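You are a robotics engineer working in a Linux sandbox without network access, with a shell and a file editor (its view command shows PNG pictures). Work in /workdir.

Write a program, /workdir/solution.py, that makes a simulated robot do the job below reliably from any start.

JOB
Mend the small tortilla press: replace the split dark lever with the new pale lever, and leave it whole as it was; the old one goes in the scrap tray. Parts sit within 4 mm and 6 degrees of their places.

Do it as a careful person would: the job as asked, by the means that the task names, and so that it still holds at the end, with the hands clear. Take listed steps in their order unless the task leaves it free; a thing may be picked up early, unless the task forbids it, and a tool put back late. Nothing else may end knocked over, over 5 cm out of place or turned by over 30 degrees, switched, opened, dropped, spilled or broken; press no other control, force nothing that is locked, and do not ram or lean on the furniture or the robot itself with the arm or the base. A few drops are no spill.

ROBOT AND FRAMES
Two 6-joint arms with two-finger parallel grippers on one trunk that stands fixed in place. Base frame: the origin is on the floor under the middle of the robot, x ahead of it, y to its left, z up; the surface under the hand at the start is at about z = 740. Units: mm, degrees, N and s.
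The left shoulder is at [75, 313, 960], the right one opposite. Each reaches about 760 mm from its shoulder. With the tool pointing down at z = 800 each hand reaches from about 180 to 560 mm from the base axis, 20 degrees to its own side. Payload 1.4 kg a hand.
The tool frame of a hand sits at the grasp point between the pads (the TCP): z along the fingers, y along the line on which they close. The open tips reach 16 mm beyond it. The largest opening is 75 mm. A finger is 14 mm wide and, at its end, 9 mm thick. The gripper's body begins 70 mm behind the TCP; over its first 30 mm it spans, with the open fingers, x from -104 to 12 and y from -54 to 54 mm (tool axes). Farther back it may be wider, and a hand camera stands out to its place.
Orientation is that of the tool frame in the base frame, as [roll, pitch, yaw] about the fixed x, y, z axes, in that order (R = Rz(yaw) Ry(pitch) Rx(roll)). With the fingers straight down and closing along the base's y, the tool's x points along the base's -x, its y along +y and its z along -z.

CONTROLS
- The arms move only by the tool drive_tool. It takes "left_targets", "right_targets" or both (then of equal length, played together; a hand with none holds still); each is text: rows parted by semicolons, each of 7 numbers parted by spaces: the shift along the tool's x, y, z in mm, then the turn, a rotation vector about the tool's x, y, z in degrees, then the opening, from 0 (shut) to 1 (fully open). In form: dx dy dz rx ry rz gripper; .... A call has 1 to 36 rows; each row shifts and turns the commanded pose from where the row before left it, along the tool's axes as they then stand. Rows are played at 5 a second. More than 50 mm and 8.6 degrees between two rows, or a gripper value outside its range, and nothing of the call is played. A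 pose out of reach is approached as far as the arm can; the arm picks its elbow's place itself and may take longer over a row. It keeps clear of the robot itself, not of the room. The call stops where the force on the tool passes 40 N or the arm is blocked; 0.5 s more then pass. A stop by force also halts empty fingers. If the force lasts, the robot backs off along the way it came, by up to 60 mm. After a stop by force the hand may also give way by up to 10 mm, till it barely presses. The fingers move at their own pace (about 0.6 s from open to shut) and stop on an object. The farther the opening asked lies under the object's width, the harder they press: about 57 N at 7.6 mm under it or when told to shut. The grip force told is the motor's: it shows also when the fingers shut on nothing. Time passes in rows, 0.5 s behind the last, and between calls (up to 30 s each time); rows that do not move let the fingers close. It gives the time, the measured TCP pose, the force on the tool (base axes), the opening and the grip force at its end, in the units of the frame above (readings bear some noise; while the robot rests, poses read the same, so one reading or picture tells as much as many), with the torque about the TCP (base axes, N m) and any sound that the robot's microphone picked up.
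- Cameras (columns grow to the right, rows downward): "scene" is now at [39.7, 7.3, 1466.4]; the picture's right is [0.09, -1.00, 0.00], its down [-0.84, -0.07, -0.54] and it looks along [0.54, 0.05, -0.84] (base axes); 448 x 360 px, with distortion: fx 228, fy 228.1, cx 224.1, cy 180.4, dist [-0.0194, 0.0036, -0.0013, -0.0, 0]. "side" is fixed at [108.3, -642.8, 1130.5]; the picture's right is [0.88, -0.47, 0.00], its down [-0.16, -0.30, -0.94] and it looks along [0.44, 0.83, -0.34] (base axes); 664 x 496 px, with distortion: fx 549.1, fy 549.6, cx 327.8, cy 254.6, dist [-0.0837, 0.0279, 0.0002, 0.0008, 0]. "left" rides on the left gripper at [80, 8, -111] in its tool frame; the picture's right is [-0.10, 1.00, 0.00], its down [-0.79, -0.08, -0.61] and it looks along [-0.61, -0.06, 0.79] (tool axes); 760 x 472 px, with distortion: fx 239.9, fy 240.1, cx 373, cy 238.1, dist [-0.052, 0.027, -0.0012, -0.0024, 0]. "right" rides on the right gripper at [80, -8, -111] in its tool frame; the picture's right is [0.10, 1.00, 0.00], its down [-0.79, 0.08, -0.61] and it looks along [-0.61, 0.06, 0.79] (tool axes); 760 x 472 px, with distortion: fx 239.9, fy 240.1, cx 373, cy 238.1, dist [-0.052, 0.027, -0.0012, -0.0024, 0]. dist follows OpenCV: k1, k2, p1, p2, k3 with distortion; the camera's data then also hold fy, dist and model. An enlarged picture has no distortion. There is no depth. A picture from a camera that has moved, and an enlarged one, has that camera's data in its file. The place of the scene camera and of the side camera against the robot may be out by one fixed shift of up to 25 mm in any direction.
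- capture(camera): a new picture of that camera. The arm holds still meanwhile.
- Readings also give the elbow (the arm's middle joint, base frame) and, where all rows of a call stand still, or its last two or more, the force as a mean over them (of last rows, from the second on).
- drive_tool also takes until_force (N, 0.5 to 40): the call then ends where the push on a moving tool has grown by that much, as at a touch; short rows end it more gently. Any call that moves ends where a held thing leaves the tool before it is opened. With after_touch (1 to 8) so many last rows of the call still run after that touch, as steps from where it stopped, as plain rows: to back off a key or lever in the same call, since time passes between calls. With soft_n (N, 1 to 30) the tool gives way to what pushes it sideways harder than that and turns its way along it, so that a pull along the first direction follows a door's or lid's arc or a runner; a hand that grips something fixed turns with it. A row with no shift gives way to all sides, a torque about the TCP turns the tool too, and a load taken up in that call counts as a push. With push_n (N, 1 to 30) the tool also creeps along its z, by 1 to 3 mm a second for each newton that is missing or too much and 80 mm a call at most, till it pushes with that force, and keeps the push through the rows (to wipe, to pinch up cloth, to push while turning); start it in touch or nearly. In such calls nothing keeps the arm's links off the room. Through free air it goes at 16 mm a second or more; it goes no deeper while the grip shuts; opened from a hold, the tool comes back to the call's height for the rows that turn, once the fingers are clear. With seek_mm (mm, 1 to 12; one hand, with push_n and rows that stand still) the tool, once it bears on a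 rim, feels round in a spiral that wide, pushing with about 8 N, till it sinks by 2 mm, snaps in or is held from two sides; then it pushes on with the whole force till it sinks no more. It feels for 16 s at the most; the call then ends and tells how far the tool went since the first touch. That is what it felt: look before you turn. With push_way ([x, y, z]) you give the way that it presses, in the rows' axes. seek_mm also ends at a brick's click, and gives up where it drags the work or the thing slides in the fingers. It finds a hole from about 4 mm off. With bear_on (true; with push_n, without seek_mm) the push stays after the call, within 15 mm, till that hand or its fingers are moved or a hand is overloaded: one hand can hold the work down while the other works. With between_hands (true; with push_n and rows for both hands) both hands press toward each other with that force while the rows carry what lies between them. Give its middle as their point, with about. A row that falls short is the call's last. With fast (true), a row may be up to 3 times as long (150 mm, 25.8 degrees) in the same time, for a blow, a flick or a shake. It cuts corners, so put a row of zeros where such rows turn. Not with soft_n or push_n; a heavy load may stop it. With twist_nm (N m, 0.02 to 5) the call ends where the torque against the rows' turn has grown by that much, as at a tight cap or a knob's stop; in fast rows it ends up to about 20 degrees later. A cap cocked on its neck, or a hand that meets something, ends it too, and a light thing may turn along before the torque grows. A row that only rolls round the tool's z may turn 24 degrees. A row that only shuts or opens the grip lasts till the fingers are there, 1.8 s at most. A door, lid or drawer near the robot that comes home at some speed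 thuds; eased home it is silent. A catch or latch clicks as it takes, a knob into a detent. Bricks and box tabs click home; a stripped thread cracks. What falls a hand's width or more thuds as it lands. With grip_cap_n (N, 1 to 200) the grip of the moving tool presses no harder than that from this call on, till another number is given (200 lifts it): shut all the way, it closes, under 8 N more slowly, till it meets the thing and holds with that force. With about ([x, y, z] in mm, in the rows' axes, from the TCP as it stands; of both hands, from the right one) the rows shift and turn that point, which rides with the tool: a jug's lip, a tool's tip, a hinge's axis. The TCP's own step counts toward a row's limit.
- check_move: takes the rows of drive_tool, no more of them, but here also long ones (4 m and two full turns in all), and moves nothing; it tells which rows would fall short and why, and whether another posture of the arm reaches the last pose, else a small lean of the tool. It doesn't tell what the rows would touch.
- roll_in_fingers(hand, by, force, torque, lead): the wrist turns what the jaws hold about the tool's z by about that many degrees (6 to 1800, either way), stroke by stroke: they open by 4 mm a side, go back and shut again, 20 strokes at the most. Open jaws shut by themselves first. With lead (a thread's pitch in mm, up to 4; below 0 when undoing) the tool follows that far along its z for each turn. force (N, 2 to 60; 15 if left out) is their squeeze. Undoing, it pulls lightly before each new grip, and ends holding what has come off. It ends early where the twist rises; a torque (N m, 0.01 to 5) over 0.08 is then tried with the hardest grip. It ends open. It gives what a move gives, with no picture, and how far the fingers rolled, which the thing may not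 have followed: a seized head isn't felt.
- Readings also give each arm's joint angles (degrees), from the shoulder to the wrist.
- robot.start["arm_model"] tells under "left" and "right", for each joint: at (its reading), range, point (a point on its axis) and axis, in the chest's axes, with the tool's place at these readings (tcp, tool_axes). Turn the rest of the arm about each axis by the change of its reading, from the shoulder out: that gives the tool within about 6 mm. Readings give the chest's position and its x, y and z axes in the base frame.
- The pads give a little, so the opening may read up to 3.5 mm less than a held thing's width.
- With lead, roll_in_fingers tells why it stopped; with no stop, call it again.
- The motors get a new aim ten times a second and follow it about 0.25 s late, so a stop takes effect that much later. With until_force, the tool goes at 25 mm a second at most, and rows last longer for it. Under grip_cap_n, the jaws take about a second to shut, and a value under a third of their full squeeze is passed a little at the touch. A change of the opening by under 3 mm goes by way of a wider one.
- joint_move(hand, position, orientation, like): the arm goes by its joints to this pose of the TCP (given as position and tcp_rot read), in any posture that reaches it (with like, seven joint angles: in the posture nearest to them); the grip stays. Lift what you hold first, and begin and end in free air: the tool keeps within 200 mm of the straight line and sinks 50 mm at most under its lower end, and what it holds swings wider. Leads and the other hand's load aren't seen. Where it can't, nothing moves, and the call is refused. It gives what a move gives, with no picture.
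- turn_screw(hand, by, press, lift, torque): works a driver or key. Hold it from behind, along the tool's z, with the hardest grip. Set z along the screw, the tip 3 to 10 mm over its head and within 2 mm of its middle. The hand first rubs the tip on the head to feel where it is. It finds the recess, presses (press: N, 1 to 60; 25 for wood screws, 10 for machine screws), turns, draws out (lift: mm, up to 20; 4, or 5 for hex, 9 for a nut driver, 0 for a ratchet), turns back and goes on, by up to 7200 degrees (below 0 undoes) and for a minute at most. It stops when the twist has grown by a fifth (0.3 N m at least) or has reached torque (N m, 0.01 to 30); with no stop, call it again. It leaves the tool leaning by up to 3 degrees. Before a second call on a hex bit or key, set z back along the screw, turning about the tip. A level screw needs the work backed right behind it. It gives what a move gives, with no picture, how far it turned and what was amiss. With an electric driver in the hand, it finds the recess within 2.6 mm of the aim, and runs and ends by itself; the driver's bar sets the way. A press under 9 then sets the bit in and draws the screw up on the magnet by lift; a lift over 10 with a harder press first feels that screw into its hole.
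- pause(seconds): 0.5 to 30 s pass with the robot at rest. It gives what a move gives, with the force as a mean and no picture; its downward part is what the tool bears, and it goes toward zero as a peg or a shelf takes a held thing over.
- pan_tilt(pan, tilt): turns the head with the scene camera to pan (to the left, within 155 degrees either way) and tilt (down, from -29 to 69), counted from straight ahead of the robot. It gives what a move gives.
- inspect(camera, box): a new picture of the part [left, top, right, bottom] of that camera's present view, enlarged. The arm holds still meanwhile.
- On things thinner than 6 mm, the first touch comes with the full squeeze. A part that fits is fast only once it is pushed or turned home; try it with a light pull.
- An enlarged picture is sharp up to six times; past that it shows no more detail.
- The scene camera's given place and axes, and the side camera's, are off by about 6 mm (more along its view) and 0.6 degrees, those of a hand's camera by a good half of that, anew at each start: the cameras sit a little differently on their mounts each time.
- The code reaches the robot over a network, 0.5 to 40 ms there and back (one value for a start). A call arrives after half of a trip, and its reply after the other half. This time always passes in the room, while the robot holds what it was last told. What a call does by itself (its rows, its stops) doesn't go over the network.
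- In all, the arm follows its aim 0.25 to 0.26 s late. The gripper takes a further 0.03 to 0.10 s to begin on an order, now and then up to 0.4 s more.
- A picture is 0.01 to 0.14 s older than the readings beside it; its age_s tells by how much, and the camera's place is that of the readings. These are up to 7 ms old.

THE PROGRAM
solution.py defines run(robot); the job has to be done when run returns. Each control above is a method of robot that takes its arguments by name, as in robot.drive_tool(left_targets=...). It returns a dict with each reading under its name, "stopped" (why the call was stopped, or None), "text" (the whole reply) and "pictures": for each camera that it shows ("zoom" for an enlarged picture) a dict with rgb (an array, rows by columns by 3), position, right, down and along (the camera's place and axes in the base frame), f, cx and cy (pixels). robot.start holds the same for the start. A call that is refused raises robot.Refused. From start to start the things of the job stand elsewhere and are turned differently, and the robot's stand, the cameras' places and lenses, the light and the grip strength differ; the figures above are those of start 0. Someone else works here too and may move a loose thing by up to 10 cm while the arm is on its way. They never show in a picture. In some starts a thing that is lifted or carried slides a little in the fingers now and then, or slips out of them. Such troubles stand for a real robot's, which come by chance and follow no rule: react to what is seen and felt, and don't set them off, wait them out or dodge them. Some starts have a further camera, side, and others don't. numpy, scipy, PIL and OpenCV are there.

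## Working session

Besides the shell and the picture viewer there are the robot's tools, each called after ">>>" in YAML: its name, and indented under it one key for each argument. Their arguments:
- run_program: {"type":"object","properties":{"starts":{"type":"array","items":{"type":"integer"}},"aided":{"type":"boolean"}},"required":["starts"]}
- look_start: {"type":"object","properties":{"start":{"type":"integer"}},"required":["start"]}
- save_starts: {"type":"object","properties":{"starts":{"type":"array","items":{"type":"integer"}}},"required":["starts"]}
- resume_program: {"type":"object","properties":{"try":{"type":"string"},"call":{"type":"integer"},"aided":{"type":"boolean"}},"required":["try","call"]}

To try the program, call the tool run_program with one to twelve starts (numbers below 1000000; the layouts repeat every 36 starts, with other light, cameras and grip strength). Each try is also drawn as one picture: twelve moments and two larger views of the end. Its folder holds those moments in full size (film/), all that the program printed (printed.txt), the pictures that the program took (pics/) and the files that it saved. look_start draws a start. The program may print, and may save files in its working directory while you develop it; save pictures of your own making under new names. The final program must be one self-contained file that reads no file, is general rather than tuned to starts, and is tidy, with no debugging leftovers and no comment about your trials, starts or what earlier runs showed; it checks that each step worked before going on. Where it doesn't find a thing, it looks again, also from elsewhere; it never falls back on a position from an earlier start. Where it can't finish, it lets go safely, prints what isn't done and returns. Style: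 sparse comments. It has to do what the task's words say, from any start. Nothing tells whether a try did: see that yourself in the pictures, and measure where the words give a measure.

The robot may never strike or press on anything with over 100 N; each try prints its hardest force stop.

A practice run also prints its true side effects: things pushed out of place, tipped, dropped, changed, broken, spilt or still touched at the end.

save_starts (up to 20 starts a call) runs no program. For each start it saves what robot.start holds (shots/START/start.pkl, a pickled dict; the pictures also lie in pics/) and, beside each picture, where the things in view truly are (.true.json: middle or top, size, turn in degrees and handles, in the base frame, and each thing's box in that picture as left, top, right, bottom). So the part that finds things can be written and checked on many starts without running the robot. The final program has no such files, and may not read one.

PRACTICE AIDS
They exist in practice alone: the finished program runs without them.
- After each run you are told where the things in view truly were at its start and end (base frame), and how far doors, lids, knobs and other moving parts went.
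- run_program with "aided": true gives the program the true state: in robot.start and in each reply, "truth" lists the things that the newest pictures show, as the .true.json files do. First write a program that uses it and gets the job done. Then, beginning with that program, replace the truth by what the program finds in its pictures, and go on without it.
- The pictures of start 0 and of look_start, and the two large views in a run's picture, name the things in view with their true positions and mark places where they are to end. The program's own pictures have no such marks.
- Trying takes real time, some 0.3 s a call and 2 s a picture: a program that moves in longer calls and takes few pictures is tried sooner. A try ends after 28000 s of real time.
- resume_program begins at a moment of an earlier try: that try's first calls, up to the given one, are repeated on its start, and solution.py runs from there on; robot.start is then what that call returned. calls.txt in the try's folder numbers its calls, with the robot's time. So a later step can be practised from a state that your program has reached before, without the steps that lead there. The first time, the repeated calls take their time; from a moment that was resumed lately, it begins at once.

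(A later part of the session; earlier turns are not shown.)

```bash
cd /workdir/dev; cat arm.py room.py
```

```text
from kin import *
from vision import *


# ---------------------------------------------------------------- arms

OPEN = 75.0
JOINT_LEVER = np.array([7.0, 7.5, 5.0, 4.2, 3.0, 1.2])  # mm at the fingers for one degree
JOINT_PACE = np.array([1.3, 1.3, 1.0, 1.0, 1.0, 0.7])
JOINT_PLAY = np.array([0.18, 0.06, 0.06, 0.03, 0.11, 0.07])
JOINT_SETS = np.unpackbits(np.arange(1, 64, dtype=np.uint8)[:, None], axis=1)[:, 2:]


class Trouble(Exception):
    pass


def gripper_balls(width):
    """Balls (x, y, z, radius) that fill the gripper."""
    finger = np.array([[0, 4, 11, 6], [0, 4, -2, 6], [-19, 4, -6, 6], [0, 5, -17, 8], [-39, 7, -27, 11],
                       [-6, 9, -44, 14], [-58, 8, -52, 15]]) + [0, width / 2, 0, 0]
    half = np.vstack([finger, [[x, 36, -88, 23] for x in (-86, -46, -6)]])
    both = np.stack([half, half * [1, -1, 1, 1]], 1).reshape(-1, 4)
    return np.vstack([both, [[45, 0, -108, 16], [84, 0, -117, 24], [-44, 0, -145, 42]]])


class Arm:
    """Poses are true ones, in the room. The wrist's bias and a shift carry the readings over to them."""

    def __init__(self, robot, hand):
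        self.robot, self.hand, self.q = robot, hand, np.zeros(6)
        self.note(robot.start)
        self.aim, self.opening = self.read, OPEN
        self.bias, self.shift, self.origin = np.zeros(6), np.zeros(3), np.zeros(3)
        self.lens = robot.start["pictures"][hand]
        self.mount = inv(self.read) @ camera_pose(self.lens)
        self.drag = np.ones((2, 6))
        self.table_colour = None
        self.load, self.hold = None, None

    def note(self, reply):
        self.read = frame(reply[self.hand + "_position"],
                          Rotation.from_euler("xyz", reply[self.hand + "_tcp_rot"], degrees=True).as_matrix())
        motors = joints(self.hand, self.read)
        self.q = np.clip(self.q, motors - JOINT_PLAY, motors + JOINT_PLAY)
        self.width = reply[self.hand + "_gripper_width"]

    def pose_at(self, q):
        return frame(self.shift) @ tool_at(self.hand, q + self.bias)

    @property
    def pose(self):
        return self.pose_at(self.q)

    def learn_pose(self, T):
        dip, yaw, roll = np.degrees(wrist_angles(np.radians(self.q[0]), T))
        self.bias[3:] = wrap([dip + 90 - self.q[1] - self.q[2], yaw, roll] - self.q[3:])
        self.shift = self.shift + T[:3, 3] - self.pose[:3, 3]

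    def joints_for(self, T):
        return joints(self.hand, frame(-self.shift) @ T) - self.bias

    def leeway(self, T):
        """Degrees left to the nearest joint limit, or to an elbow too straight to steer; negative out of reach."""
        q = self.joints_for(T)
        return np.nan_to_num(np.minimum(q - LOW - [0, 0, 14, 0, 0, 0], HIGH - q).min(-1), nan=-99.0)

    def trunk_gap(self, T):
        """How far the hand is from where the robot holds it back to protect itself."""
        return BODIES["robot"].gap(tool_at(self.hand, np.nan_to_num(self.joints_for(T))), gripper_balls(OPEN)[-9:]) - 5

    def friction(self, q, way):
        """How far each joint's aim must lead for it to move that way."""
        reach = norm(apply(tool_at(self.hand, q), WRIST)[:2] - BASE[self.hand][:2])
        usual = np.array([[0.55, 0.0035 * reach, 0.95, 1.15, 1.05, 0.8],
                          [0.55, max(0.8, 0.0072 * reach - 0.7), 1.3, 1.35, 1.05, 0.8]]) * self.drag
        return way * np.where(way > 0, usual[0], usual[1])

    def send(self, aims, hold=0, **options):
        rows = []
        for q in aims:
            T = tool_at(self.hand, np.clip(q, LOW, HIGH))
            whole = inv(self.aim) @ T
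            for left in range(int(max(norm(whole[:3, 3]) / 45, norm(turn_of(whole)) / 8)) + 1, 0, -1):
                step = inv(self.aim) @ T
                rows.append(np.round(np.r_[step[:3, 3], turn_of(step)] / left, 3))
                self.aim = self.aim @ frame(rows[-1][:3], turn(rows[-1][3:]))
        rows += [np.zeros(6)] * hold
        for i in range(0, len(rows), 36):
            text = ";".join(" ".join(f"{v:.3f}" for v in (*row, self.opening / OPEN)) for row in rows[i:i + 36])
            reply = self.robot.drive_tool(**{self.hand + "_targets": text}, **options)
            self.note(reply)
            if reply["stopped"] or any("out of reach" in key for key in reply):
                self.anchor(reply)
                raise Trouble(f"the {self.hand} arm fell short: {reply['stopped'] or 'out of reach'}")

    def anchor(self, reply):
        """Commands the pose that was read, as a stop leaves the rows counting from an unknown one."""
        self.aim = self.read
        position, orientation, like = (reply[f"{self.hand}_{key}"] for key in ("position", "tcp_rot", "joint angles"))
        self.note(self.robot.joint_move(hand=self.hand, position=position, orientation=orientation, like=like))

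    def lead(self, aims, way, turned, hold=1):
        """Plays joint aims, and learns the friction of the joints that moved on from where they last turned."""
        self.q = turned
        self.send(aims, hold)
        lag, usual = aims[-1] - self.q, self.friction(self.q, way)
        for j in np.flatnonzero(way * (self.q - turned) > 0.12):
            gain, side = np.clip(lag[j] / usual[j], 0.55, 1.45) ** 0.4, int(way[j] < 0)
            self.drag[side, j] = np.clip(self.drag[side, j] * gain, 0.4, 1.9)

    def follow(self, path, hold=1):
        """Runs through joint positions with each aim leading by its joint's friction."""
        if np.isnan(path).any():
            raise Trouble(f"a move is out of the {self.hand} hand's reach")
        anchor, turned, way, aims = self.q, self.q, np.zeros(6), []
        for i, q in enumerate(path):
            ahead = path[min(i + 2, len(path) - 1)] - anchor
            moving = np.abs(ahead) * JOINT_LEVER > 0.35
            turned = np.where(moving & (ahead * way < 0), anchor, turned)
            way = np.where(moving, np.sign(ahead), way)
            anchor = np.where(moving, q, anchor)
            aims.append(q + self.friction(q, way))
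        self.lead(aims, way, turned, hold)

    def glide(self, *poses, step=12.0):
        """Straight lines from pose to pose."""
        path = []
        for a, b in zip((self.pose,) + poses, poses):
            shift, spin = b[:3, 3] - a[:3, 3], turn_of(inv(a) @ b)
            n = int(max(norm(shift), 4 * norm(spin)) / step) + 1
            s = np.arange(1, n + 1)[:, None] / n
            path.extend(self.joints_for(frame(a[:3, 3] + shift * s, a[:3, :3] @ turn(spin * s))))
        self.follow(np.array(path))

    def swing(self, corners, step=4.0):
        """Straight lines in the joints from corner to corner, through free air."""
        path = []
        for a, b in zip([self.q, *corners], corners):
            n = int(np.ceil(np.abs((b - a) * JOINT_PACE).max() / step))
            path.extend(np.linspace(a, b, n + 1)[1:])
        self.follow(np.array(path + [corners[-1]]), hold=2)

    def offset(self, T, q):
        D = inv(T) @ self.pose_at(q)
        return np.r_[D[:3, 3], 1.2 * turn_of(D)]

    def miss(self, T):
        return norm(self.offset(T, self.q))

    def correction(self, T):
        """The joint steps that best make up the way to T, sparing joints whose jerk would outweigh their help."""
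        off = self.offset(T, self.q)
        J = np.column_stack([self.offset(T, q) - off for q in self.q + 0.1 * np.eye(6)]) / 0.1 * JOINT_SETS[:, None]
        steps = -np.linalg.solve(J.swapaxes(1, 2) @ J + 0.4 * np.eye(6), (off @ J)[..., None])
        left = ((J @ steps)[..., 0] + off) ** 2 + 0.12 ** 2 * (J ** 2).sum(2)
        return steps[left.sum(1).argmin(), :, 0]

    def settle(self, T, within=0.8, tries=12):
        """Creeps up on a pose close by: a joint that sticks is led a little farther each time."""
        for attempt in range(tries):
            if self.miss(T) < within * 1.12 ** attempt:
                break
            step, last = self.correction(T), joints(self.hand, self.aim)
            way = np.sign(step)
            usual = np.abs(self.friction(self.q, way))
            aim = self.q + step + way * np.clip(way * (last - self.q) + 0.05, 0.85 * usual, usual + 0.9)
            aim = np.where(way, aim, joints(self.hand, self.read))
            self.lead([(last + aim) / 2, aim], way, self.q)
        self.relax()

    def relax(self):
        self.send([joints(self.hand, self.read)])

    def fingers(self, opening, **options):
        self.opening = opening
        self.send([], hold=3, **options)

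    def balls(self):
        balls = gripper_balls(self.opening if self.load is None else self.width)
        if self.load is None:
            return balls
        return np.vstack([balls, np.c_[apply(self.hold, LEVER_SPINE), LEVER_BALLS[:, 3] + 1]])

    def look(self, points=None, margin=12.0):
        """A picture from the hand, enlarged onto the points if some are given."""
        camera = self.pose @ self.mount
        if points is None:
            picture = self.robot.capture(camera=self.hand)["pictures"][self.hand]
        else:
            box = Lens(self.lens, camera).box(points, margin)
            picture = self.robot.inspect(camera=self.hand, box=box)["pictures"]["zoom"]
        if self.table_colour is None:
            self.table_colour = table_colour(picture)
        view = View(picture, camera, self.table_colour)
        view.hide_gripper(self.pose, self.width)
        view.hide_behind(ROBOT_EDGE + self.origin)
        return view

    def learn_mount(self):
        box = Lens(self.lens, self.mount).box(np.vstack([FINGER_OUTLINE + Y * s * self.width / 2 for s in (-1, 1)]), 18)
        picture = self.robot.inspect(camera=self.hand, box=box)["pictures"]["zoom"]
        error, share = mount_error(View(picture, self.mount, ORIGIN), self.width)
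        if share < 0.5:
            raise Trouble(f"the {self.hand} camera doesn't show its fingers")
        self.mount = frame(error) @ self.mount
from arm import *


# ---------------------------------------------------------------- the room

WORDS = {"press": "press", "tray": "scrap tray", "old": "dark lever", "new": "pale lever", "pin": "pin"}
HEIGHT = {"press": TABLE + PIVOT_HEIGHT, "tray": TABLE, "old": TABLE + 14, "new": TABLE + 14}
REGION = np.stack(np.meshgrid(np.arange(150.0, 800, 5), np.arange(-460.0, 440, 5), [TABLE], indexing="ij"), -1)[:, :, 0]


UNDERSIDE = np.array([[[x, y, 0] for y in (-7, 7)] for x in np.arange(-9.0, 282, 5)])


def levelled(name, T, height, eye):
    """The pose laid level with its middle at that height on the same line of sight."""
    middle = BODIES[name].middle
    ray = apply(T, middle) - eye
    return about(Z, heading(T[:, 0]), eye + ray * (height - eye[2]) / ray[2]) @ frame(-middle)


class Room:
    """Where things are, as last seen."""

    def __init__(self, robot):
        self.robot = robot
        self.at = {"robot": frame(), "table": frame()}
        robot.pan_tilt(pan=0, tilt=60)
        self.lens = self.table_colour = self.top = None
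        self.setbacks, self.on_side = 0, False

    def varied(self, cost, by):
        """Stirs up costs after setbacks, so that the next try goes another way."""
        return cost + by * min(self.setbacks, 4) * np.random.default_rng(self.setbacks).random(cost.shape)

    def things(self):
        return {name: T for name, T in self.at.items() if name in WORDS}

    def clearance(self, poses, balls, without=()):
        return np.min([BODIES[name].gap(inv(T) @ poses, balls) for name, T in self.at.items() if name not in without], 0)

    def inside_table(self, points):
        """How far each point is within the table's edge."""
        inward = unit(np.roll(self.top, -1, 0) - self.top)[:, ::-1] * [-1, 1]
        return ((points[..., None, :2] - self.top) * inward).sum(-1).min(-1)

    def on_press(self, name):
        return inv(self.at["press"]) @ self.at[name]

    def in_slot(self, name):
        return name in self.at and bool((np.abs(self.on_press(name)[:3, 3]) < [25, 8, 12]).all())

    def in_tray(self, name):
        if not {name, "tray"} <= self.at.keys():
            return False
        ends = apply(inv(self.at["tray"]) @ self.at[name], LEVER_SPINE[[0, -1]])
        return bool((np.abs(ends) < [178, 50, 32]).all())

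    def move(self, name, T):
        if name == "press" and name in self.at:
            for rider in ["pin"] + [lever for lever in ("old", "new") if self.in_slot(lever)]:
                self.at[rider] = T @ self.on_press(rider)
        self.at[name] = T

    def look(self, points, margin):
        if self.lens is None:
            self.lens = self.robot.capture(camera="scene")["pictures"]["scene"]
        box = Lens(self.lens, camera_pose(self.lens)).box(points, margin)
        picture = self.robot.inspect(camera="scene", box=box)["pictures"]["zoom"]
        if self.table_colour is None:
            self.table_colour = table_colour(picture)
        return View(picture, camera_pose(picture), self.table_colour)

    def find_table(self, view):
        bare = cv2.morphologyEx(np.uint8(view.odds_at("table", REGION) > 0.6), cv2.MORPH_OPEN, np.ones((3, 3))) > 0
        wide = bare.sum(1) > 44
        if not wide.any():
            raise Trouble("the table isn't to be seen")
        bare[:wide.argmax()] = False
        self.top = cv2.convexHull(REGION[bare][:, :2].astype(np.float32))[:, 0].astype(float)
        white = (view.odds_at("leaflet", REGION) > 0.7) & (self.inside_table(REGION) > 15)
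        white = cv2.morphologyEx(np.uint8(white), cv2.MORPH_OPEN, np.ones((1, 25))) > 0
        foot = REGION[white.argmax(0), np.arange(white.shape[1]), :2][white.any(0)]
        if len(foot) > 30:
            dx, dy, x, y = cv2.fitLine(foot.astype(np.float32), cv2.DIST_L1, 0, 0.01, 0.01)[:, 0]
            middle = (foot[0, 1] + foot[-1, 1]) / 2
            self.at["leaflet"] = (about(Z, -np.degrees(np.arctan(dx / dy)), (x + (middle - y) * dx / dy, middle, TABLE))
                                  @ about(Y, 25))

    def rest(self, name, poses):
        """Lets a lever down from level poses till it bears on the table, the press or the tray."""
        if BODIES[name] is not LEVER:
            return poses
        points = spread(poses, UNDERSIDE.reshape(-1, 3))
        floor = np.full(points.shape[:2], TABLE)
        for support in ("press", "tray"):
            x, y, _ = apply(inv(self.at[support]), points).transpose(2, 0, 1)
            for box in BODIES[support].shapes:
                over = (x > box.lo[0] - 1) & (x < box.hi[0] + 1) & (y > box.lo[1] - 1) & (y < box.hi[1] + 1)
                floor = np.maximum(floor, over * (box.hi[2] + self.at[support][2, 3]))
        floor, dips = floor.reshape(len(poses), -1, 2).max(2), np.arange(-30, 31, 1.5)
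        heights = np.array([(floor + slope * (UNDERSIDE[:, 0, 0] - BALANCE)).max(1) for slope in np.tan(np.radians(dips))])
        lift = heights.min(0) + 14 - poses[:, 2, 3]
        return poses @ about(Y, dips[heights.argmin(0)], X * BALANCE + np.outer(lift, Z)) @ frame(-X * BALANCE)

    def fit(self, view, name, guess):
        """A thing's pose near a guess, and the shares of its contour and its colour that agree with the picture."""
        middle = BODIES[name].middle
        others = {"old": guess, "pin": guess} if name == "press" else {"press": self.at["press"]}
        T, share = locate(view, name, guess, grid((24, 3), (9, 3), 0, 0, 0, (4, 2)), [15, 15, 10, 0.5, 0.5, 4], others, 1)
        height = apply(guess, middle)[2] if BODIES[name] is LEVER else HEIGHT[name] + middle[2]
        rested = self.rest(name, levelled(name, T, height, view.pose[:3, 3])[None])[0]
        afloat = max(abs(apply(rested, middle)[2] - height) - 6, 0)
        return rested, share - afloat / 100, colour_match(view, name, T[None], 0.7)[0]

    def ends_agree(self, view, name, T):
        """Whether a lever's colour stops where its ends should be, as far as the picture tells."""
        for end in (-16, 287) if BODIES[name] is LEVER else ():
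            strip = grid((34, 1), (5, 5), 0, 0, 0, 0)[:, :3] + [end, 0, -14]
            covered, points = LEVER.hides(apply(inv(T), view.pose[:3, 3]), strip), apply(T, strip)
            seen = view.shows(view.project(points)) & (self.inside_table(points) > 10)
            on, off = (view.odds_at(name, points)[seen & part] for part in (covered, ~covered))
            if min(len(on), len(off)) > 30 and view.scale(points.mean(0)) > 0.9 and on.mean() - off.mean() < 0.15:
                return False
        return True

    def hunt(self, view, name):
        """Looks for a thing anywhere on the table. A lever may also lie on things."""
        middle = BODIES[name].middle
        spots = REGION[::2, ::2].reshape(-1, 3) + Z * (HEIGHT[name] + middle[2] - TABLE)
        spots = spots[self.inside_table(spots) > 0]
        lever = BODIES[name] is LEVER
        guesses, fits = [self.at[known] for known in [name] + ["press"] * lever if known in self.at], []
        for up in (0, 40, 78) if lever else (0,):
            guesses += list(search(view, name, spots + Z * up, self.rest, 6))
            fits += [self.fit(view, name, guess) for guess in guesses[len(fits):]]
            T, share, match = max(fits, key=lambda fit: fit[1] + fit[2])
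            if share + match > 1.2 and T[2, 3] < HEIGHT[name] + 10:
                break
        if share < 0.4 or match < 0.35:
            raise Trouble(f"the {WORDS[name]} isn't to be seen")
        return T

    def survey(self):
        view = self.look(REGION[[0, 0, -1, -1], [0, -1, 0, -1]] + X * 10, 0)
        if self.top is None:
            self.find_table(view)
        view.hide([[x, y, TABLE] for x in (0, self.top[:, 0].min()) for y in (-700, 700)])
        self.move("press", self.hunt(view, "press"))
        if "pin" not in self.at:
            self.at["pin"] = self.at["old"] = self.at["press"]
        self.at["tray"] = self.hunt(view, "tray")
        for name in ("old", "new"):
            if not self.in_slot(name):
                self.at[name] = self.hunt(view, name)
        if not self.in_slot("new"):
            self.on_side = hole_on_top(self.look(apply(self.at["new"], [ORIGIN]), 60), self.at["new"])
```

```bash
cd /workdir/dev; cat geo.py kin.py shapes.py; cat dbg.py; cat e11.py
```

```text
from contextlib import suppress

import cv2
import numpy as np
from scipy.spatial.transform import Rotation

X, Y, Z = np.eye(3)
ORIGIN = np.zeros(3)


# ---------------------------------------------------------------- frames

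def frame(p=ORIGIN, R=np.eye(3)):
    T = np.zeros(np.broadcast_shapes(np.shape(p)[:-1], R.shape[:-2]) + (4, 4))
    T[..., :3, :3], T[..., :3, 3], T[..., 3, 3] = R, p, 1
    return T


def turn(vector):
    v = np.asarray(vector, float)
    return Rotation.from_rotvec(v.reshape(-1, 3), degrees=True).as_matrix().reshape(v.shape + (3,))


def about(axis, angle, p=ORIGIN):
    return frame(p, turn(np.multiply.outer(angle, axis)))


def turn_of(R):
    return Rotation.from_matrix(R[:3, :3]).as_rotvec(degrees=True)


def inv(T):
    return frame(-T[:3, :3].T @ T[:3, 3], T[:3, :3].T)


def apply(T, points):
    return np.asarray(points, float) @ T[:3, :3].T + T[:3, 3]


def spread(poses, points):
    return np.asarray(points, float) @ poses[..., :3, :3].swapaxes(-1, -2) + poses[..., None, :3, 3]


def unit(v):
    return v / (np.linalg.norm(v, axis=-1, keepdims=True) + 1e-12)


def norm(v):
    return float(np.linalg.norm(v))


def heading(v):
    return float(np.degrees(np.arctan2(v[1], v[0])))


def wrap(angle):
    return (angle + 180) % 360 - 180
from geo import *


# ---------------------------------------------------------------- arm geometry

BASE = {"left": np.array([60.0, 300.0, 960.0]), "right": np.array([60.0, -300.0, 960.0])}
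WRIST = np.array([-44.0, 0.0, -166.3])
UPPER, FORE, FORE_BEND, LINK5, SHOULDER_OUT = 264.0, 252.24, 13.76, 74.0, 20.0
LOW = np.array([-145.0, -88.0, 16.0, -88.0, -88.0, -118.0])
HIGH = np.array([145.0, 118.0, 175.0, 88.0, 88.0, 118.0])


def wrist_angles(swing, T):
    """Dip of the wrist link, wrist yaw and roll, in radians."""
    c, s = np.cos(swing)[..., None], np.sin(swing)[..., None]
    ahead, aside = c * T[..., 0, :3] + s * T[..., 1, :3], c * T[..., 1, :3] - s * T[..., 0, :3]
    return (np.arctan2(-T[..., 2, 2], ahead[..., 2]), np.arcsin(np.clip(aside[..., 2], -1, 1)),
            np.arctan2(aside[..., 0], aside[..., 1]))


def joints(hand, T):
    """Swing, shoulder, elbow, wrist pitch, wrist yaw and roll for tool poses; NaN out of reach."""
    w = T[..., :3, :3] @ WRIST + T[..., :3, 3] - BASE[hand]
    swing = np.arctan2(w[..., 1], w[..., 0])
    dip, yaw, roll = wrist_angles(swing, T)
    out, up = np.hypot(w[..., 0], w[..., 1]) - SHOULDER_OUT - LINK5 * np.cos(dip), w[..., 2] + LINK5 * np.sin(dip)
    cos_bend = (out * out + up * up - UPPER ** 2 - FORE ** 2) / (2 * UPPER * FORE)
    bend = np.arccos(np.where(np.abs(cos_bend) < 1.005, np.clip(cos_bend, -1, 1), np.nan))
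    shoulder = np.arctan2(out, up) - np.arctan2(FORE * np.sin(bend), UPPER + FORE * cos_bend)
    elbow = bend + np.radians(FORE_BEND)
    return wrap(np.degrees(np.stack([swing, shoulder, elbow, dip + np.pi / 2 - shoulder - elbow, yaw, roll], -1)))


def tool_at(hand, q):
    swing, shoulder, elbow, pitch, yaw, roll = np.moveaxis(q, -1, 0)
    return (about(Z, swing, BASE[hand]) @ about(Y, shoulder, X * SHOULDER_OUT)
            @ about(Y, elbow - 90 - FORE_BEND, Z * UPPER) @ about(Y, pitch + FORE_BEND, X * FORE)
            @ about(Z, yaw, X * LINK5) @ about(Y, 90) @ about(Z, roll) @ frame(-WRIST))


def grip(at, toward, pitch=0.0):
    """Tool pose with the fingers down and their webs toward a heading, then leaned to point that way."""
    return frame(at, turn(Z * toward) @ turn(-Y * pitch) @ np.diag([-1.0, 1.0, -1.0]))
from geo import *


# ---------------------------------------------------------------- shapes
# An edge sample is a row: point, tangent, the normals of its two faces, rounding radius.

def spaced(a, b, step):
    n = max(3, int((b - a) / step))
    return a + (b - a) * (np.arange(n) + 0.5) / n


class Box:
    def __init__(self, x, y, z, rounding=3.4):
        self.lo, self.hi = np.array([x, y, z], float).T
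        self.rounding = rounding

    def edges(self, step):
        lo, hi, axes, rows = self.lo + self.rounding, self.hi - self.rounding, np.eye(3), []
        for a, b, c in ((0, 1, 2), (1, 2, 0), (2, 0, 1)):
            for sb, at_b in ((-1, lo[b]), (1, hi[b])):
                for sc, at_c in ((-1, lo[c]), (1, hi[c])):
                    rows += [[*(s * axes[a] + at_b * axes[b] + at_c * axes[c]), *axes[a], *sb * axes[b],
                              *sc * axes[c], self.rounding] for s in spaced(lo[a], hi[a], step)]
        return rows

    def hides(self, eye, points):
        d, inset = points - eye + 1e-7, 0.3 * self.rounding
        t0, t1 = (self.lo + inset - eye) / d, (self.hi - inset - eye) / d
        near, far = np.minimum(t0, t1).max(1), np.maximum(t0, t1).min(1)
        return (near < far) & (near < 1) & (far > 0)

    def distance(self, points):
        return np.linalg.norm(points - np.clip(points, self.lo, self.hi), axis=-1)


class Rod:
    def __init__(self, axis, span, radius, rounding):
        self.axis, self.span, self.radius, self.rounding = axis, span, radius, rounding

    def edges(self, step):
        t, u, w = np.roll(np.eye(3), -self.axis, axis=0)
        a, b = self.span[0] + self.rounding, self.span[1] - self.rounding
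        rows = [[*s * t, *t, *n1, *n2, self.radius]
                for s in spaced(a, b, step) for n1, n2 in ((u, w), (w, -u), (-u, -w), (-w, u))]
        for angle in spaced(0, 2 * np.pi, 0.6 * step / self.radius):
            radial = np.cos(angle) * u + np.sin(angle) * w
            rows += [[*(s * t + radial * (self.radius - self.rounding)), *np.cross(t, radial), *radial, *side * t,
                      self.rounding] for s, side in ((a, -1), (b, 1))]
        return rows

    def hides(self, eye, points):
        d, across = points - eye + 1e-7, [i for i in range(3) if i != self.axis]
        a, b = (d[:, across] ** 2).sum(1), d[:, across] @ eye[across]
        root = np.sqrt(np.maximum(b * b - a * (eye[across] @ eye[across] - (self.radius - 0.3) ** 2), 0))
        t0, t1 = ((s - eye[self.axis]) / d[:, self.axis] for s in (self.span[0] + 0.5, self.span[1] - 0.5))
        near, far = np.maximum((-b - root) / a, np.minimum(t0, t1)), np.minimum((root - b) / a, np.maximum(t0, t1))
        return (near < far) & (near < 1) & (far > 0)

    def distance(self, points):
        along, off = points[..., self.axis], np.linalg.norm(np.delete(points, self.axis, -1), axis=-1)
        return np.hypot(along - np.clip(along, *self.span), np.maximum(off - self.radius, 0))


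class Body:
    def __init__(self, shapes, step, visible=None, inset=3):
        self.shapes, self.visible = shapes, visible or shapes
        parts = [np.array(s.edges(step)) for s in self.visible]
        self.edges = np.vstack(parts)
        self.owner = np.concatenate([np.full(len(p), i) for i, p in enumerate(parts)])
        lo, hi = self.edges[:, :3].min(0) - 3, self.edges[:, :3].max(0) + 3
        self.middle, self.corners = (lo + hi) / 2, np.stack(np.meshgrid(*zip(lo, hi)), -1).reshape(-1, 3)
        lengthwise = np.abs(self.edges[:, 3]) > 0.9
        some = np.vstack([rows[np.linspace(0, len(rows) - 1, 30).astype(int)]
                          for rows in (self.edges, self.edges[~lengthwise])])
        self.inside = some[:, :3] - (some[:, 6:9] + some[:, 9:12]) * inset
        self.around = np.array([[[x, y, self.middle[2]] for x in np.linspace(lo[0], hi[0], 8)] for y in (lo[1] - 20, hi[1] + 20)]
                               + [[[x, y, self.middle[2]] for y in np.linspace(lo[1] + 4, hi[1] - 4, 8)] for x in (lo[0] - 10, hi[0] + 10)])

    def hides(self, eye, points):
        return np.any([s.hides(eye, points) for s in self.shapes], axis=0)

    def distance(self, points):
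        return np.min([s.distance(points) for s in self.shapes], axis=0)

    def gap(self, poses, balls):
        return (self.distance(spread(poses, balls[:, :3])) - balls[:, 3]).min(-1)

    def outline(self, eye):
        """Points, tangents and outward normals of the contours seen from eye."""
        p, t, n1, n2, r = np.split(self.edges, [3, 6, 9, 12], axis=1)
        keep = ((p - eye) * n1).sum(1) * ((p - eye) * n2).sum(1) < 0
        p, t, out, r, owner = p[keep], t[keep], (n1 + n2)[keep], r[keep], self.owner[keep]
        n = unit(np.cross(t, p - eye))
        n *= np.sign((n * out).sum(1, keepdims=True))
        p = p + r * n
        seen = ~np.any([s.hides(eye, p + 0.5 * n) & (owner != i) for i, s in enumerate(self.visible)], axis=0)
        return p[seen], t[seen], n[seen]


# Press, lever and pin share one frame when assembled: the origin is the pivot,
# x runs to the lever's handle, y is the way the pin goes in, z is up.
PIVOT_HEIGHT = 98.0
PRESS = Body([Box((-22, 262), (-82, -50), (-98, -84)), Box((-22, 262), (50, 82), (-98, -84)),
              Box((27, 197), (-85, 85), (-84, -58.5)), Box((27, 197), (-85, 85), (-56.5, -32)),
              Box((94, 130), (-74, 74), (-33, -14)), Box((98.5, 125.5), (-114.5, -80), (-50.6, -35.8)),
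              Box((-20, 20), (-65, 65), (-84, -58)),
              Box((-17, 17), (-33, -15), (-60, 17.7)), Box((-17, 17), (15, 33), (-60, 17.7))], 4)
LEVER = Body([Box((-16, 205), (-14, 14), (-14, 14), 3.1), Rod(0, (196, 287), 11.8, 5.5)], 4)
LEVER_SPINE = np.outer(np.linspace(-4, 275, 15), X)
LEVER_BALLS = np.c_[LEVER_SPINE, np.full(len(LEVER_SPINE), 15)]
BALANCE = 121.0
PIN = Body([Rod(1, (-57.5, -33.5), 12, 3.2), Rod(1, (-36, 40), 4.5, 2.5)], 2)
TRAY = Body([Box((-180, 180), (-52.5, 52.5), (0, 4), 1.2)]
            + [Box((-180, 180), (side - 1.5, side + 1.5), (0, 35), 1.2) for side in (-51, 51)]
            + [Box((side - 1.5, side + 1.5), (-52.5, 52.5), (0, 35), 1.2) for side in (-178.5, 178.5)], 6,
            [Box((-180, 180), (-52.5, 52.5), (31, 35), 1.5)], (7, 7, 0))  # its outer walls mirror the table
TABLE = 740.0
BODIES = {"press": PRESS, "old": LEVER, "new": LEVER, "pin": PIN, "tray": TRAY,
          "leaflet": Body([Box((0, 150), (-210, 210), (-30, 297))], 100),
          "table": Body([Box((0, 1000), (-800, 800), (0, TABLE))], 300),
          "robot": Body([Box((-200, 166), (-600, 600), (0, 854)), Box((-200, 104), (200, 400), (0, 980)),
                         Box((-200, 104), (-400, -200), (0, 980))], 300)}
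ROBOT_EDGE = np.array([162.0, 0.0, 856.0])
from job import *
import pickle, sys
np.set_printoptions(precision=1, suppress=True, linewidth=200)
COL={'table':(0,200,230),'new':(200,255,255),'old':(40,40,40),'press':(30,70,140),'tray':(150,150,150),'pin':(0,0,255),'leaflet':(255,200,200)}
def six(T): return np.r_[T[:3,3],turn_of(T)]
def flat(x,y,z,a): return about(Z,a,(x,y,z))
def s6(T): return ' '.join('%.1f'%v for v in six(T))
class D: moves=[]; n=0; view=None; im=None; log=[]; depth=0; time=0; calls=0; job=None; truth={}
def log(*a):
    D.log.append('%5.0f %3d '%(D.time,D.calls)+'  '*D.depth+' '.join(str(x) for x in a))
def flush():
    if D.view is not None: cv2.imwrite('d%03d.jpg'%D.n,D.im,[1,88])
    pickle.dump(D.moves,open('moves.pkl','wb'))
    open('log.txt','w').write('\n'.join(D.log)+'\n')
_locate=locate
def locate(view,name,T,offsets,doubt,others,count=2,centre=None):
    R,q=_locate(view,name,T,offsets,doubt,others,count,centre)
    if view is not D.view:
        flush();D.view=view;D.n+=1;D.im=view.rgb[:,:,::-1].copy()
        D.im[view.hidden>0]=D.im[view.hidden>0]*0.8+np.array([40,0,0])
        cv2.putText(D.im,str(D.n),(4,22),0,0.8,(0,0,255),2)
        pickle.dump(dict(png=cv2.imencode('.png',view.rgb)[1],f=view.focus[0],fy=view.focus[1],cx=view.centre[0],cy=view.centre[1],dist=view.dist,pose=view.pose,hidden=np.packbits(view.hidden>0),name=name,T=T,truth=dict(D.truth),others=dict(others),at=dict(D.job.room.at),tc=[a.table_colour for a in D.job.arms]+[D.job.room.table_colour]),open('d%03d.pkl'%D.n,'wb'))
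    m=colour_match(view,name,R[None])[0]
    if count>1 or q+m>1.3 and view.pose[2,3]<1300:
        p=view.contour(name,R,others)[0]
        for u in view.project(p): cv2.circle(D.im,tuple(np.round(u*8).astype(int)),7,{'press':(0,255,0),'pin':(255,255,0),'tray':(0,255,255)}.get(name,(255,0,255)),-1,cv2.LINE_AA,3)
        log('#%d'%D.n,name,'q%.2f c%.2f'%(q,m),'d',s6(inv(T)@R))
    return R,q
def traced(cls,name,post=None):
    f=getattr(cls,name)
    def g(self,*a,**k):
        if not post: log(name,*[x.hand if isinstance(x,Arm) else x for x in a if isinstance(x,(Arm,str,list))])
        D.depth+=1
        try: r=f(self,*a,**k)
        except Exception as e:
            if not getattr(e,'told',0): log('!!',name,repr(e));print('t%d'%D.time,name,end=' ');e.told=1
            raise
        finally: D.depth-=1
        if post: post(self,r,*a)
        return r
    setattr(cls,name,g)
for n in 'pull_closer survey calibrate check_pivot drag grasp_knob slide_pin let_go draw_pin drive_pin grasp lift lay tip_over scrap seat align move_lever release recover'.split():
    if hasattr(Job,n): traced(Job,n)
def true_fork():
    t=D.truth
    if 'small tortilla press' not in t: return ''
    P=flat(*t['small tortilla press']['centre'][:2],838,t['small tortilla press']['yaw'])@frame((-120,0,0));o='TRUE'
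    if 'red-knobbed pivot pin' in t: o+=' pin %s'%(apply(inv(P),t['red-knobbed pivot pin']['centre'])+[0,8.5,0])[1:]
    if 'new pale lever' in t and t['new pale lever']['centre'][2]>800: o+=' new %.1f'%(apply(inv(P),t['new pale lever']['centre'])[0]-135.5)
    return o
def _fork(j,r,arm,*a):
    m=j.room;log('fork out %.1f'%j.pin_out(),*[n+' %.1f'%m.on_press(n)[0,3] for n in ('old','new') if m.in_slot(n)],true_fork())
traced(Job,'see_pin',_fork)
traced(Job,'see_load',lambda j,r,arm,v:log('hold',inv(arm.hold)[:3,3],'pitch %.1f'%np.degrees(np.arccos(-arm.hold[2,2])),'w',arm.width,'on press',s6(inv(j.room.at['press'])@arm.pose@arm.hold)))
traced(Job,'bring',lambda j,r,*a:log('bring'))
traced(Arm,'settle',lambda a,r,T,*x:log('settle %.1f'%a.miss(T),(inv(T)@a.pose)[:3,3],'F',D.reply[a.hand+'_ft_force']))
traced(Arm,'fingers',lambda a,r,o:log('fingers',o,a.width,D.reply[a.hand+'_gripper_force']))
traced(Arm,'learn_mount',lambda a,r:log('mount',a.mount[:3,3]))
traced(Arm,'learn_pose',lambda a,r,T:log('bias',a.bias[3:],a.shift) if a not in D.job.calibrated else 0)
def _hunt(m,r,view,name,*a):
    log('hunt',name,apply(r,BODIES[name].middle),'%.1f'%heading(r[:,0]),[(t['centre'],t['yaw']) for k,t in D.truth.items() if k=={'press':'small tortilla press','old':'split dark lever','new':'new pale lever','tray':'scrap tray'}[name]])
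    for u in view.project(view.contour(name,r,{})[0]): cv2.circle(D.im,tuple(np.round(u*8).astype(int)),6,(255,0,0),-1,cv2.LINE_AA,3)
traced(Room,'hunt',_hunt)
_plan=plan_move
def plan_move(room,arms,name):
    r=_plan(room,arms,name);g=r[1]
    log('plan',r[0].hand,'x',g[0,3],'tw',180*(g[0,0]>0),'p',round(np.degrees(np.arccos(-g[2,2]))),'from',room.at[name][:3,3],round(heading(room.at[name][:,0])),'to',r[2][:3,3],round(heading(r[2][:,0])),r[3])
    return r
_send=Arm.send
def send(self,aims,hold=0,**o):
    q0=self.q.copy();a0=joints(self.hand,self.aim)
    try: _send(self,aims,hold,**o)
    finally: D.moves.append(dict(hand=self.hand,q0=q0,a0=a0,aims=np.array(aims),hold=hold,q1=self.q.copy(),goal=getattr(self,'goal',None),load=self.load,t=D.time,w=self.width,drag=self.drag.copy()));self.goal=None
Arm.send=send
_follow=Arm.follow
def follow(self,path,*a,**o): self.goal=np.array(path[-1]);_follow(self,path,*a,**o)
Arm.follow=follow
class Spy:
    def __init__(s,robot): s.r=robot
    def __getattr__(s,k):
        v=getattr(s.r,k)
        if not callable(v) or k=='Refused': return v
        def g(**a):
            r=v(**a);D.calls+=1;D.time=r.get('time',D.time)
            if 'left_position' in r: D.reply=r
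            for t in r.get('truth',()): D.truth[t['name']]=t
            if r.get('stopped'): log('STOPPED',r['stopped'],r['text'][:300].replace('\n',' / '))
            for key in r:
                if 'sound' in key or 'heard' in key or 'micro' in key: log('SOUND',key,r[key])
            return r
        return g
_init=Job.__init__
def _i(self,robot):
    for h in ('left','right'):
        if h not in robot.start['pictures']: robot.start['pictures'][h]=robot.capture(camera=h)['pictures'][h]
    D.job=self;_init(self,robot)
    if robot.start['time']>5:
        for a in self.arms: a.anchor(robot.start)
_hole=hole_on_top
def hole_on_top(view,T):
    cross = np.array([X, Y, -X, -Y])
    spots = grid((16, 1), (5, 1), 0, 0, 0, 0)[:, None, :3] + Z * 14 + np.vstack([2 * cross, 9 * cross])
    pixels = view.project(apply(T, spots))
    light = view.sample(view.tones, pixels)[..., 2]
    r=_hole(view,T);log('hole %.3f'%((light[:, 4:].min(1) - light[:, :4].mean(1)) * view.shows(pixels).all(1)).max(),r)
    if view.pose[2,3]>1300: cv2.imwrite('hole%d.jpg'%D.time,view.rgb[:,:,::-1])
    return r
Job.__init__=_i
_run=run
def run(robot):
    try: _run(Spy(robot))
    except Exception as e:
        import traceback;t=traceback.extract_tb(e.__traceback__);print('FAILED',repr(e),[f.name+':%d'%f.lineno for f in t if f.name not in('g','run')][-4:])
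    finally: flush()
from dbg import *
def _work(self):
    room=self.room
    self.survey()
    for k in range(ROUNDS):
        was=room.on_side;room.on_side=True
        for n in range(3):
            self.rolled=False
            try: self.move_lever('new')
            except Trouble as e: print(e);self.recover();self.survey();room.on_side=True
            if self.rolled: break
        print('side',was,'->',room.on_side if self.rolled else '?',end='; ')
ROUNDS=1
_t=Job.tip_over
def _tip(self,arm,*a):
    D.snap=arm
    try: _t(self,arm,*a)
    finally: D.snap=None
    self.rolled=True
Job.tip_over=_tip
D.snap=None;D.k=0
def _snap(a,r,*x):
    if D.snap is a and a.pose[2,3]<830:
        D.k+=1;p=a.robot.inspect(camera=a.hand,box=[190,60,570,296])['pictures']['zoom'];cv2.imwrite('s%02d.jpg'%D.k,p['rgb'][:,:,::-1])
        log('snap',D.k,a.pose[:3,3],D.reply[a.hand+'_ft_force'],a.width,D.truth['new pale lever']['centre'])
traced(Arm,'glide',_snap);traced(Arm,'fingers',_snap)
Job.work=_work
```

```bash
cd /workdir/dev; cat vision.py
```

```text
from shapes import *


# ---------------------------------------------------------------- pictures

FINGER_OUTLINE = np.array([[-29.7, 0, -18], [-18.5, 0, 0], [-10.3, 0, 10], [-4.4, 0, 16], [8.2, 0, 16],
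                           [5, 3.8, 15], [6, 4.9, 4], [7, 6, -8], [7, 10.3, -20], [7, 14.8, -30]])
FINGER_HULL = np.vstack([FINGER_OUTLINE, [[-60, 0, -50], [8, 22, -45], [8, 23, -68], [8, 0, -68]]])
PALM_HULL = np.array([[x, y, z] for x, z in ((-30, -50), (8, -70), (5, -110), (-15, -170)) for y in (-50, 50)])

# Colours as log(red / green), log(green / blue) and log(green), each less the table's.
COLOURS = {"table": (0, -0.04, -0.25), "new": (-0.07, -0.41, 0.1), "old": (-0.02, -0.52, -0.65),
           "press": (0.15, -0.35, -0.6), "tray": (-0.23, -0.74, -0.4), "pin": (0.8, -0.58, -0.85),
           "leaflet": (-0.2, -0.7, 0.45)}
COLOUR_SPREAD = np.array([0.07, 0.1, 0.35], np.float32)


def camera_pose(picture):
    u, _, v = np.linalg.svd(np.column_stack([picture["right"], picture["down"], picture["along"]]))
    return frame(picture["position"], u @ v)


def colour_of(rgb, dark=3):
    red, green, blue = cv2.split(np.log(cv2.GaussianBlur(rgb.astype(np.float32), (0, 0), 0.8) + dark))
    return np.dstack([red - green, green - blue, green])


def table_colour(picture):
    colour = colour_of(picture["rgb"])
    yellow = colour[..., 1] - np.abs(colour[..., 0] - 0.28)
    return np.median(colour[yellow >= 0.75 * np.percentile(yellow, 98)], axis=0)


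class Lens:
    def __init__(self, picture, pose):
        self.pose, self.dist = pose, picture.get("dist")
        self.focus = np.array([picture["f"], picture.get("fy", picture["f"])])
        self.centre = np.array([picture["cx"], picture["cy"]])
        self.size = np.array(picture["rgb"].shape[1::-1])

    def project(self, points):
        local = apply(inv(self.pose), points)
        q = np.clip(local[..., :2] / np.maximum(local[..., 2:], 1), -4, 4)
        if self.dist is not None:
            k1, k2, p1, p2, _ = self.dist
            x, y = q[..., 0], q[..., 1]
            r2 = np.minimum(x * x + y * y, 4)
            k = 1 + k1 * r2 + k2 * r2 * r2
            q = np.stack([x * k + 2 * p1 * x * y + p2 * (r2 + 2 * x * x),
                          y * k + 2 * p2 * x * y + p1 * (r2 + 2 * y * y)], -1)
        return q * self.focus + self.centre

    def scale(self, point):
        return self.focus[0] / max(apply(inv(self.pose), point)[2], 30)

    def box(self, points, margin):
        """The part of the picture to enlarge so that it shows the points."""
        pixels = np.clip(self.project(points), 0, self.size)
        pad = margin * self.scale(np.mean(points, 0))
        lo, hi = pixels.min(0) - pad, pixels.max(0) + pad
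        half = self.size / 2 * np.clip(((hi - lo) / self.size).max(), 1 / 6, 0.95)
        middle = np.clip((lo + hi) / 2, half, self.size - half)
        return [int(round(v)) for v in (*(middle - half), *(middle + half))]


class View(Lens):
    def __init__(self, picture, pose, table):
        super().__init__(picture, pose)
        self.rgb = picture["rgb"]
        self.tones = colour_of(self.rgb, 12) * np.float32([1, 0.7, 0.35])
        colour = colour_of(self.rgb) - table
        odds = {name: (1 + (((colour - np.float32(c)) / COLOUR_SPREAD) ** 2).sum(2) / 6) ** -5
                for name, c in COLOURS.items()}
        total = sum(odds.values()) + 1e-4
        self.odds = {name: np.float32(o / total) for name, o in odds.items()}
        self.hidden = np.zeros(self.rgb.shape[:2], np.uint8)

    def sample(self, image, pixels):
        at = pixels.reshape(len(pixels), -1, 2).astype(np.float32)
        got = [cv2.remap(image, at[i:i + 30000], None, cv2.INTER_LINEAR, borderMode=cv2.BORDER_REPLICATE)
               for i in range(0, len(at), 30000)]
        return np.concatenate(got).reshape(pixels.shape[:-1] + image.shape[2:])

    def shows(self, pixels):
        return ((pixels > 3) & (pixels < self.size - 4)).all(-1) & (self.sample(self.hidden, pixels) == 0)

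    def odds_at(self, name, points):
        pixels = self.project(points)
        return self.sample(self.odds[name], pixels) * self.shows(pixels)

    def hide(self, points, margin=1):
        corners = cv2.convexHull(self.project(points).astype(np.int32))
        cv2.fillConvexPoly(self.hidden, corners, 255)
        cv2.polylines(self.hidden, [corners], True, 255, margin)

    def hide_behind(self, edge):
        """Hides what lies behind a ledge that runs along y."""
        ahead, _, up = edge - self.pose[:3, 3]
        if ahead > 0:
            rays = (np.dstack(np.meshgrid(*map(np.arange, self.size))) - self.centre) / self.focus
            normal = np.array([-up, 0, ahead]) @ self.pose[:3, :3]
            self.hidden[rays @ normal[:2] < -normal[2]] = 255

    def hide_gripper(self, tool, width):
        for hull in [(FINGER_HULL + Y * width / 2) * [1, side, 1] for side in (-1, 1)] + [PALM_HULL]:
            self.hide(apply(tool, hull), int(self.focus[0] * 0.025) + 1)

    def across(self, points, tangents, outward=None):
        pixels = self.project(points)
        normals = unit(self.project(points + 0.3 * tangents) - pixels)[:, ::-1] * [1, -1]
        if outward is not None:
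            normals *= np.sign(((self.project(points + 0.3 * outward) - pixels) * normals).sum(1, keepdims=True))
        return pixels, normals

    def edge_near(self, pixels, normals, reach, name=None):
        """Offset along each normal to the clearest edge close by, and that edge's contrast."""
        k = np.arange(-reach - 1, reach + 2)
        line = pixels[:, None] + k[None, :, None] * normals[:, None]
        side = (normals[:, ::-1] * [1, -1])[:, None]
        profile = sum(self.sample(self.tones, line + s * side) for s in (-1.5, 0, 1.5)) / 3
        slope, k = np.linalg.norm(profile[:, 2:] - profile[:, :-2], axis=2), k[1:-1]
        peak = (slope[:, 1:-1] >= slope[:, 2:]) & (slope[:, 1:-1] >= slope[:, :-2])
        merit = slope[:, 1:-1] * peak * np.exp(-0.8 * (k[1:-1] / reach) ** 2)
        if name:
            inner, outer = (self.sample(self.odds[name], line[:, 2:-2] + s * normals[:, None]) for s in (-3, 3))
            merit *= (0.15 + inner) * (1.3 - outer)
        rows, best = np.arange(len(pixels)), merit.argmax(1) + 1
        before, top, after = (slope[rows, best + i] for i in (-1, 0, 1))
        fine = np.clip(0.5 * (before - after) / (before - 2 * top + after - 1e-9), -1, 1)
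        return k[best] + fine, top * (merit.max(1) > 0)

    def contour(self, name, T, others):
        eye = self.pose[:3, 3]
        p, t, n = BODIES[name].outline(apply(inv(T), eye))
        p, t, n = apply(T, p), t @ T[:3, :3].T, n @ T[:3, :3].T
        keep = self.shows(self.project(p)) if len(p) else np.zeros(0, bool)
        for other, at in others.items():
            if other != name:
                keep &= ~BODIES[other].hides(apply(inv(at), eye), apply(inv(at), p + 0.5 * n))
        return p[keep], t[keep], n[keep]


def nudge(T, centre, x):
    return T @ frame(centre + x[..., :3], turn(x[..., 3:])) @ frame(-centre)


def solve_step(J, offsets, contrast, reach, prior, so_far):
    step = np.zeros(J.shape[1])
    for _ in range(5):
        weight = np.clip(contrast / 0.08, 0, 1) / (1 + ((offsets - J @ step) / (0.3 * reach)) ** 2) ** 2
        step = np.linalg.solve(J.T @ (J * weight[:, None]) + np.diag(prior + 0.02 * reach),
                               J.T @ (weight * offsets) - prior * so_far)
    return step


def fair_weights(view, T, points, tangents):
    """Lets a long body's cross edges count nearly as much as its sides, as far as they are large in the picture."""
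    size = np.minimum(np.linalg.norm(view.project(points + tangents) - view.project(points), axis=1), 1.5)
    size /= np.percentile(size, 90) + 1e-9
    lengthwise = np.abs(tangents @ T[:3, 0]) > 0.9
    weights = size * np.where(lengthwise, 0.6 / max(size @ lengthwise, 8), 0.4 / max(size @ ~lengthwise, 12))
    return weights / weights.sum()


def refine(view, name, T, doubt, others, reaches=(6, 4, 2.5, 1.5, 1, 1), centre=None):
    """Fits a thing's contours to the picture's edges. doubt: mm and degrees along its own axes.

    Gives the pose and the share of its contour that lies on edges."""
    centre = BODIES[name].middle if centre is None else centre
    x, share = np.zeros(6), 0.0
    for reach in reaches:
        now = nudge(T, centre, x)
        p, t, n = view.contour(name, now, others)
        if len(p) < 12:
            return T, 0.0
        scale = view.scale(p.mean(0))
        reach = int(np.clip(round(reach * scale), 3, 40))
        pixels, normals = view.across(p, t, n)
        offsets, contrast = view.edge_near(pixels, normals, reach, name)
        moved = view.project(spread(nudge(T, centre, x + 0.01 * np.eye(6)), apply(inv(now), p)))
        J = ((moved - pixels) * normals).sum(2).T / 0.01
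        step = solve_step(J, offsets, contrast, reach, (12 + scale ** 2) / np.maximum(doubt, 1e-3) ** 2, x)
        x += step
        on_edge = np.clip(contrast / 0.05, 0, 1) * np.exp(-((offsets - J @ step) / (1 + 0.3 * scale)) ** 2)
        share = on_edge @ fair_weights(view, now, p, t)
    return nudge(T, centre, x), float(share)


def best_apart(score, points, apart, count):
    found = []
    for _ in range(count):
        found.append(score.argmax())
        score = np.where(np.linalg.norm(points - points[found[-1]], axis=2).mean(1) < apart, -9, score)
    return found


def stray(name, T, poses):
    """A small cost for lying away from T, which decides where the picture doesn't."""
    corners = BODIES[name].corners
    way = np.linalg.norm(spread(poses, corners) - apply(T, corners), axis=2).mean(1)
    return np.minimum(way / 120, 0.04) + way / 700


def sweep(view, name, T, poses, others, count):
    """The few among poses near T whose contours best follow the picture's edges and colours."""
    p, t, n = view.contour(name, T, others)
    if len(p) < 12:
        return [T]
    p, t, n = (a[::1 + len(p) // 160] for a in (p, t, n))
    _, normals = view.across(p, t, n)
    blur = max(1.0, 1.2 * view.scale(p.mean(0)))
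    soft = cv2.GaussianBlur(np.dstack([view.tones, view.odds[name]]), (0, 0), blur)
    moved = spread(poses, apply(inv(T), p))
    pixels = view.project(moved)
    step = view.sample(soft, pixels - 1.5 * blur * normals) - view.sample(soft, pixels + 1.5 * blur * normals)
    fit = np.minimum(np.linalg.norm(step[..., :3], axis=2) / 0.15, 1) + 1.5 * step[..., 3]
    score = np.where(view.shows(pixels), fit, 0.6) @ fair_weights(view, T, p, t) - 2 * stray(name, T, poses)
    return poses[best_apart(score, moved, 6, count)]


def grid(*spans):
    """All offsets with x, y, z, roll, pitch, yaw each within (limit, step), or 0."""
    axes = [np.arange(-(s[0] // s[1]), s[0] // s[1] + 1) * s[1] if s else [0.0] for s in spans]
    return np.stack(np.meshgrid(*axes), -1).reshape(-1, 6).astype(float)


def colour_match(view, name, poses, least=0.4):
    """How well the thing, at each pose, covers its colour and stands out. At least that share must be in view."""
    means = []
    for points in (BODIES[name].inside, *BODIES[name].around):
        pixels = view.project(spread(poses, points))
        seen = view.shows(pixels)
        means.append((view.sample(view.odds[name], pixels) * seen).sum(1) / np.maximum(seen.sum(1), least * len(points)))
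    return means[0] - 0.4 * np.mean(means[1:], 0) - 0.3 * np.max(means[1:], 0)


def locate(view, name, T, offsets, doubt, others, count=2, centre=None):
    centre = BODIES[name].middle if centre is None else centre
    starts = sweep(view, name, T, nudge(T, centre, offsets), others, count)
    poses, shares = map(np.array, zip(*(refine(view, name, start, doubt, others, centre=centre) for start in [T, *starts])))
    best = np.argmax(shares + colour_match(view, name, poses) - stray(name, T, poses))
    return poses[best], shares[best]


def search(view, name, spots, rest, count):
    """Likely poses of a thing whose middle is on one of the spots."""
    body = BODIES[name]
    likely = view.odds_at(name, spots[:, None] + np.array([ORIGIN, X, -X, Y, -Y]) * np.ptp(body.corners[:, 1]) / 4).mean(1)
    spots = spots[np.argsort(-likely)[:int(np.clip((likely > 0.33).sum(), 1, 900))]]
    poses = (about(Z, np.arange(0, 360, 6.0), spots[:, None]) @ frame(-body.middle)).reshape(-1, 4, 4)
    parts = [rest(name, part) for part in np.array_split(poses, 10)]
    poses, score = np.concatenate(parts), np.concatenate([colour_match(view, name, part, 0.7) for part in parts])
    return poses[best_apart(score, spread(poses, body.corners), 25, count)]


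def hole_on_top(view, T):
    """Whether the pale lever lies on its side, with its hole showing as a dark spot in the upper face."""
    cross = np.array([X, Y, -X, -Y])
    spots = grid((16, 1), (5, 1), 0, 0, 0, 0)[:, None, :3] + Z * 14 + np.vstack([2 * cross, 9 * cross])
    pixels = view.project(apply(T, spots))
    light = view.sample(view.tones, pixels)[..., 2]
    return bool(((light[:, 4:].min(1) - light[:, :4].mean(1)) * view.shows(pixels).all(1)).max() > 0.13)


def mount_error(view, width):
    """How far a hand camera sits from its nominal mount, from the outline of the fingers it sees."""
    corners = [(FINGER_OUTLINE + Y * width / 2) * [1, side, 1] for side in (-1, 1)]
    p = np.vstack([c[:-1] + u * np.diff(c, axis=0) for c in corners for u in (0.15, 0.4, 0.6, 0.85)])
    t = np.vstack([unit(np.diff(c, axis=0)) for c in corners for _ in range(4)])
    scale, fits = view.scale(ORIGIN), []
    for x in grid((8, 4), (6, 3), (5, 5), 0, 0, 0)[:, :3]:
        for reach in (4, 3, 2, 1.2, 0.8, 0.8):
            reach = max(3, round(reach * scale))
            pixels, normals = view.across(p - x, t)
            offsets, contrast = view.edge_near(pixels, normals, reach)
            J = ((view.project(p - x - 0.01 * np.eye(3)[:, None]) - pixels) * normals).sum(2).T / 0.01
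            x = x + solve_step(J, offsets, contrast, reach, np.full(3, 0.02), x)
        fits.append((x, np.mean(np.clip(contrast / 0.05, 0, 1) * np.exp(-(offsets / (0.6 + 0.2 * scale)) ** 2))))
    return max(fits, key=lambda fit: fit[1])
```

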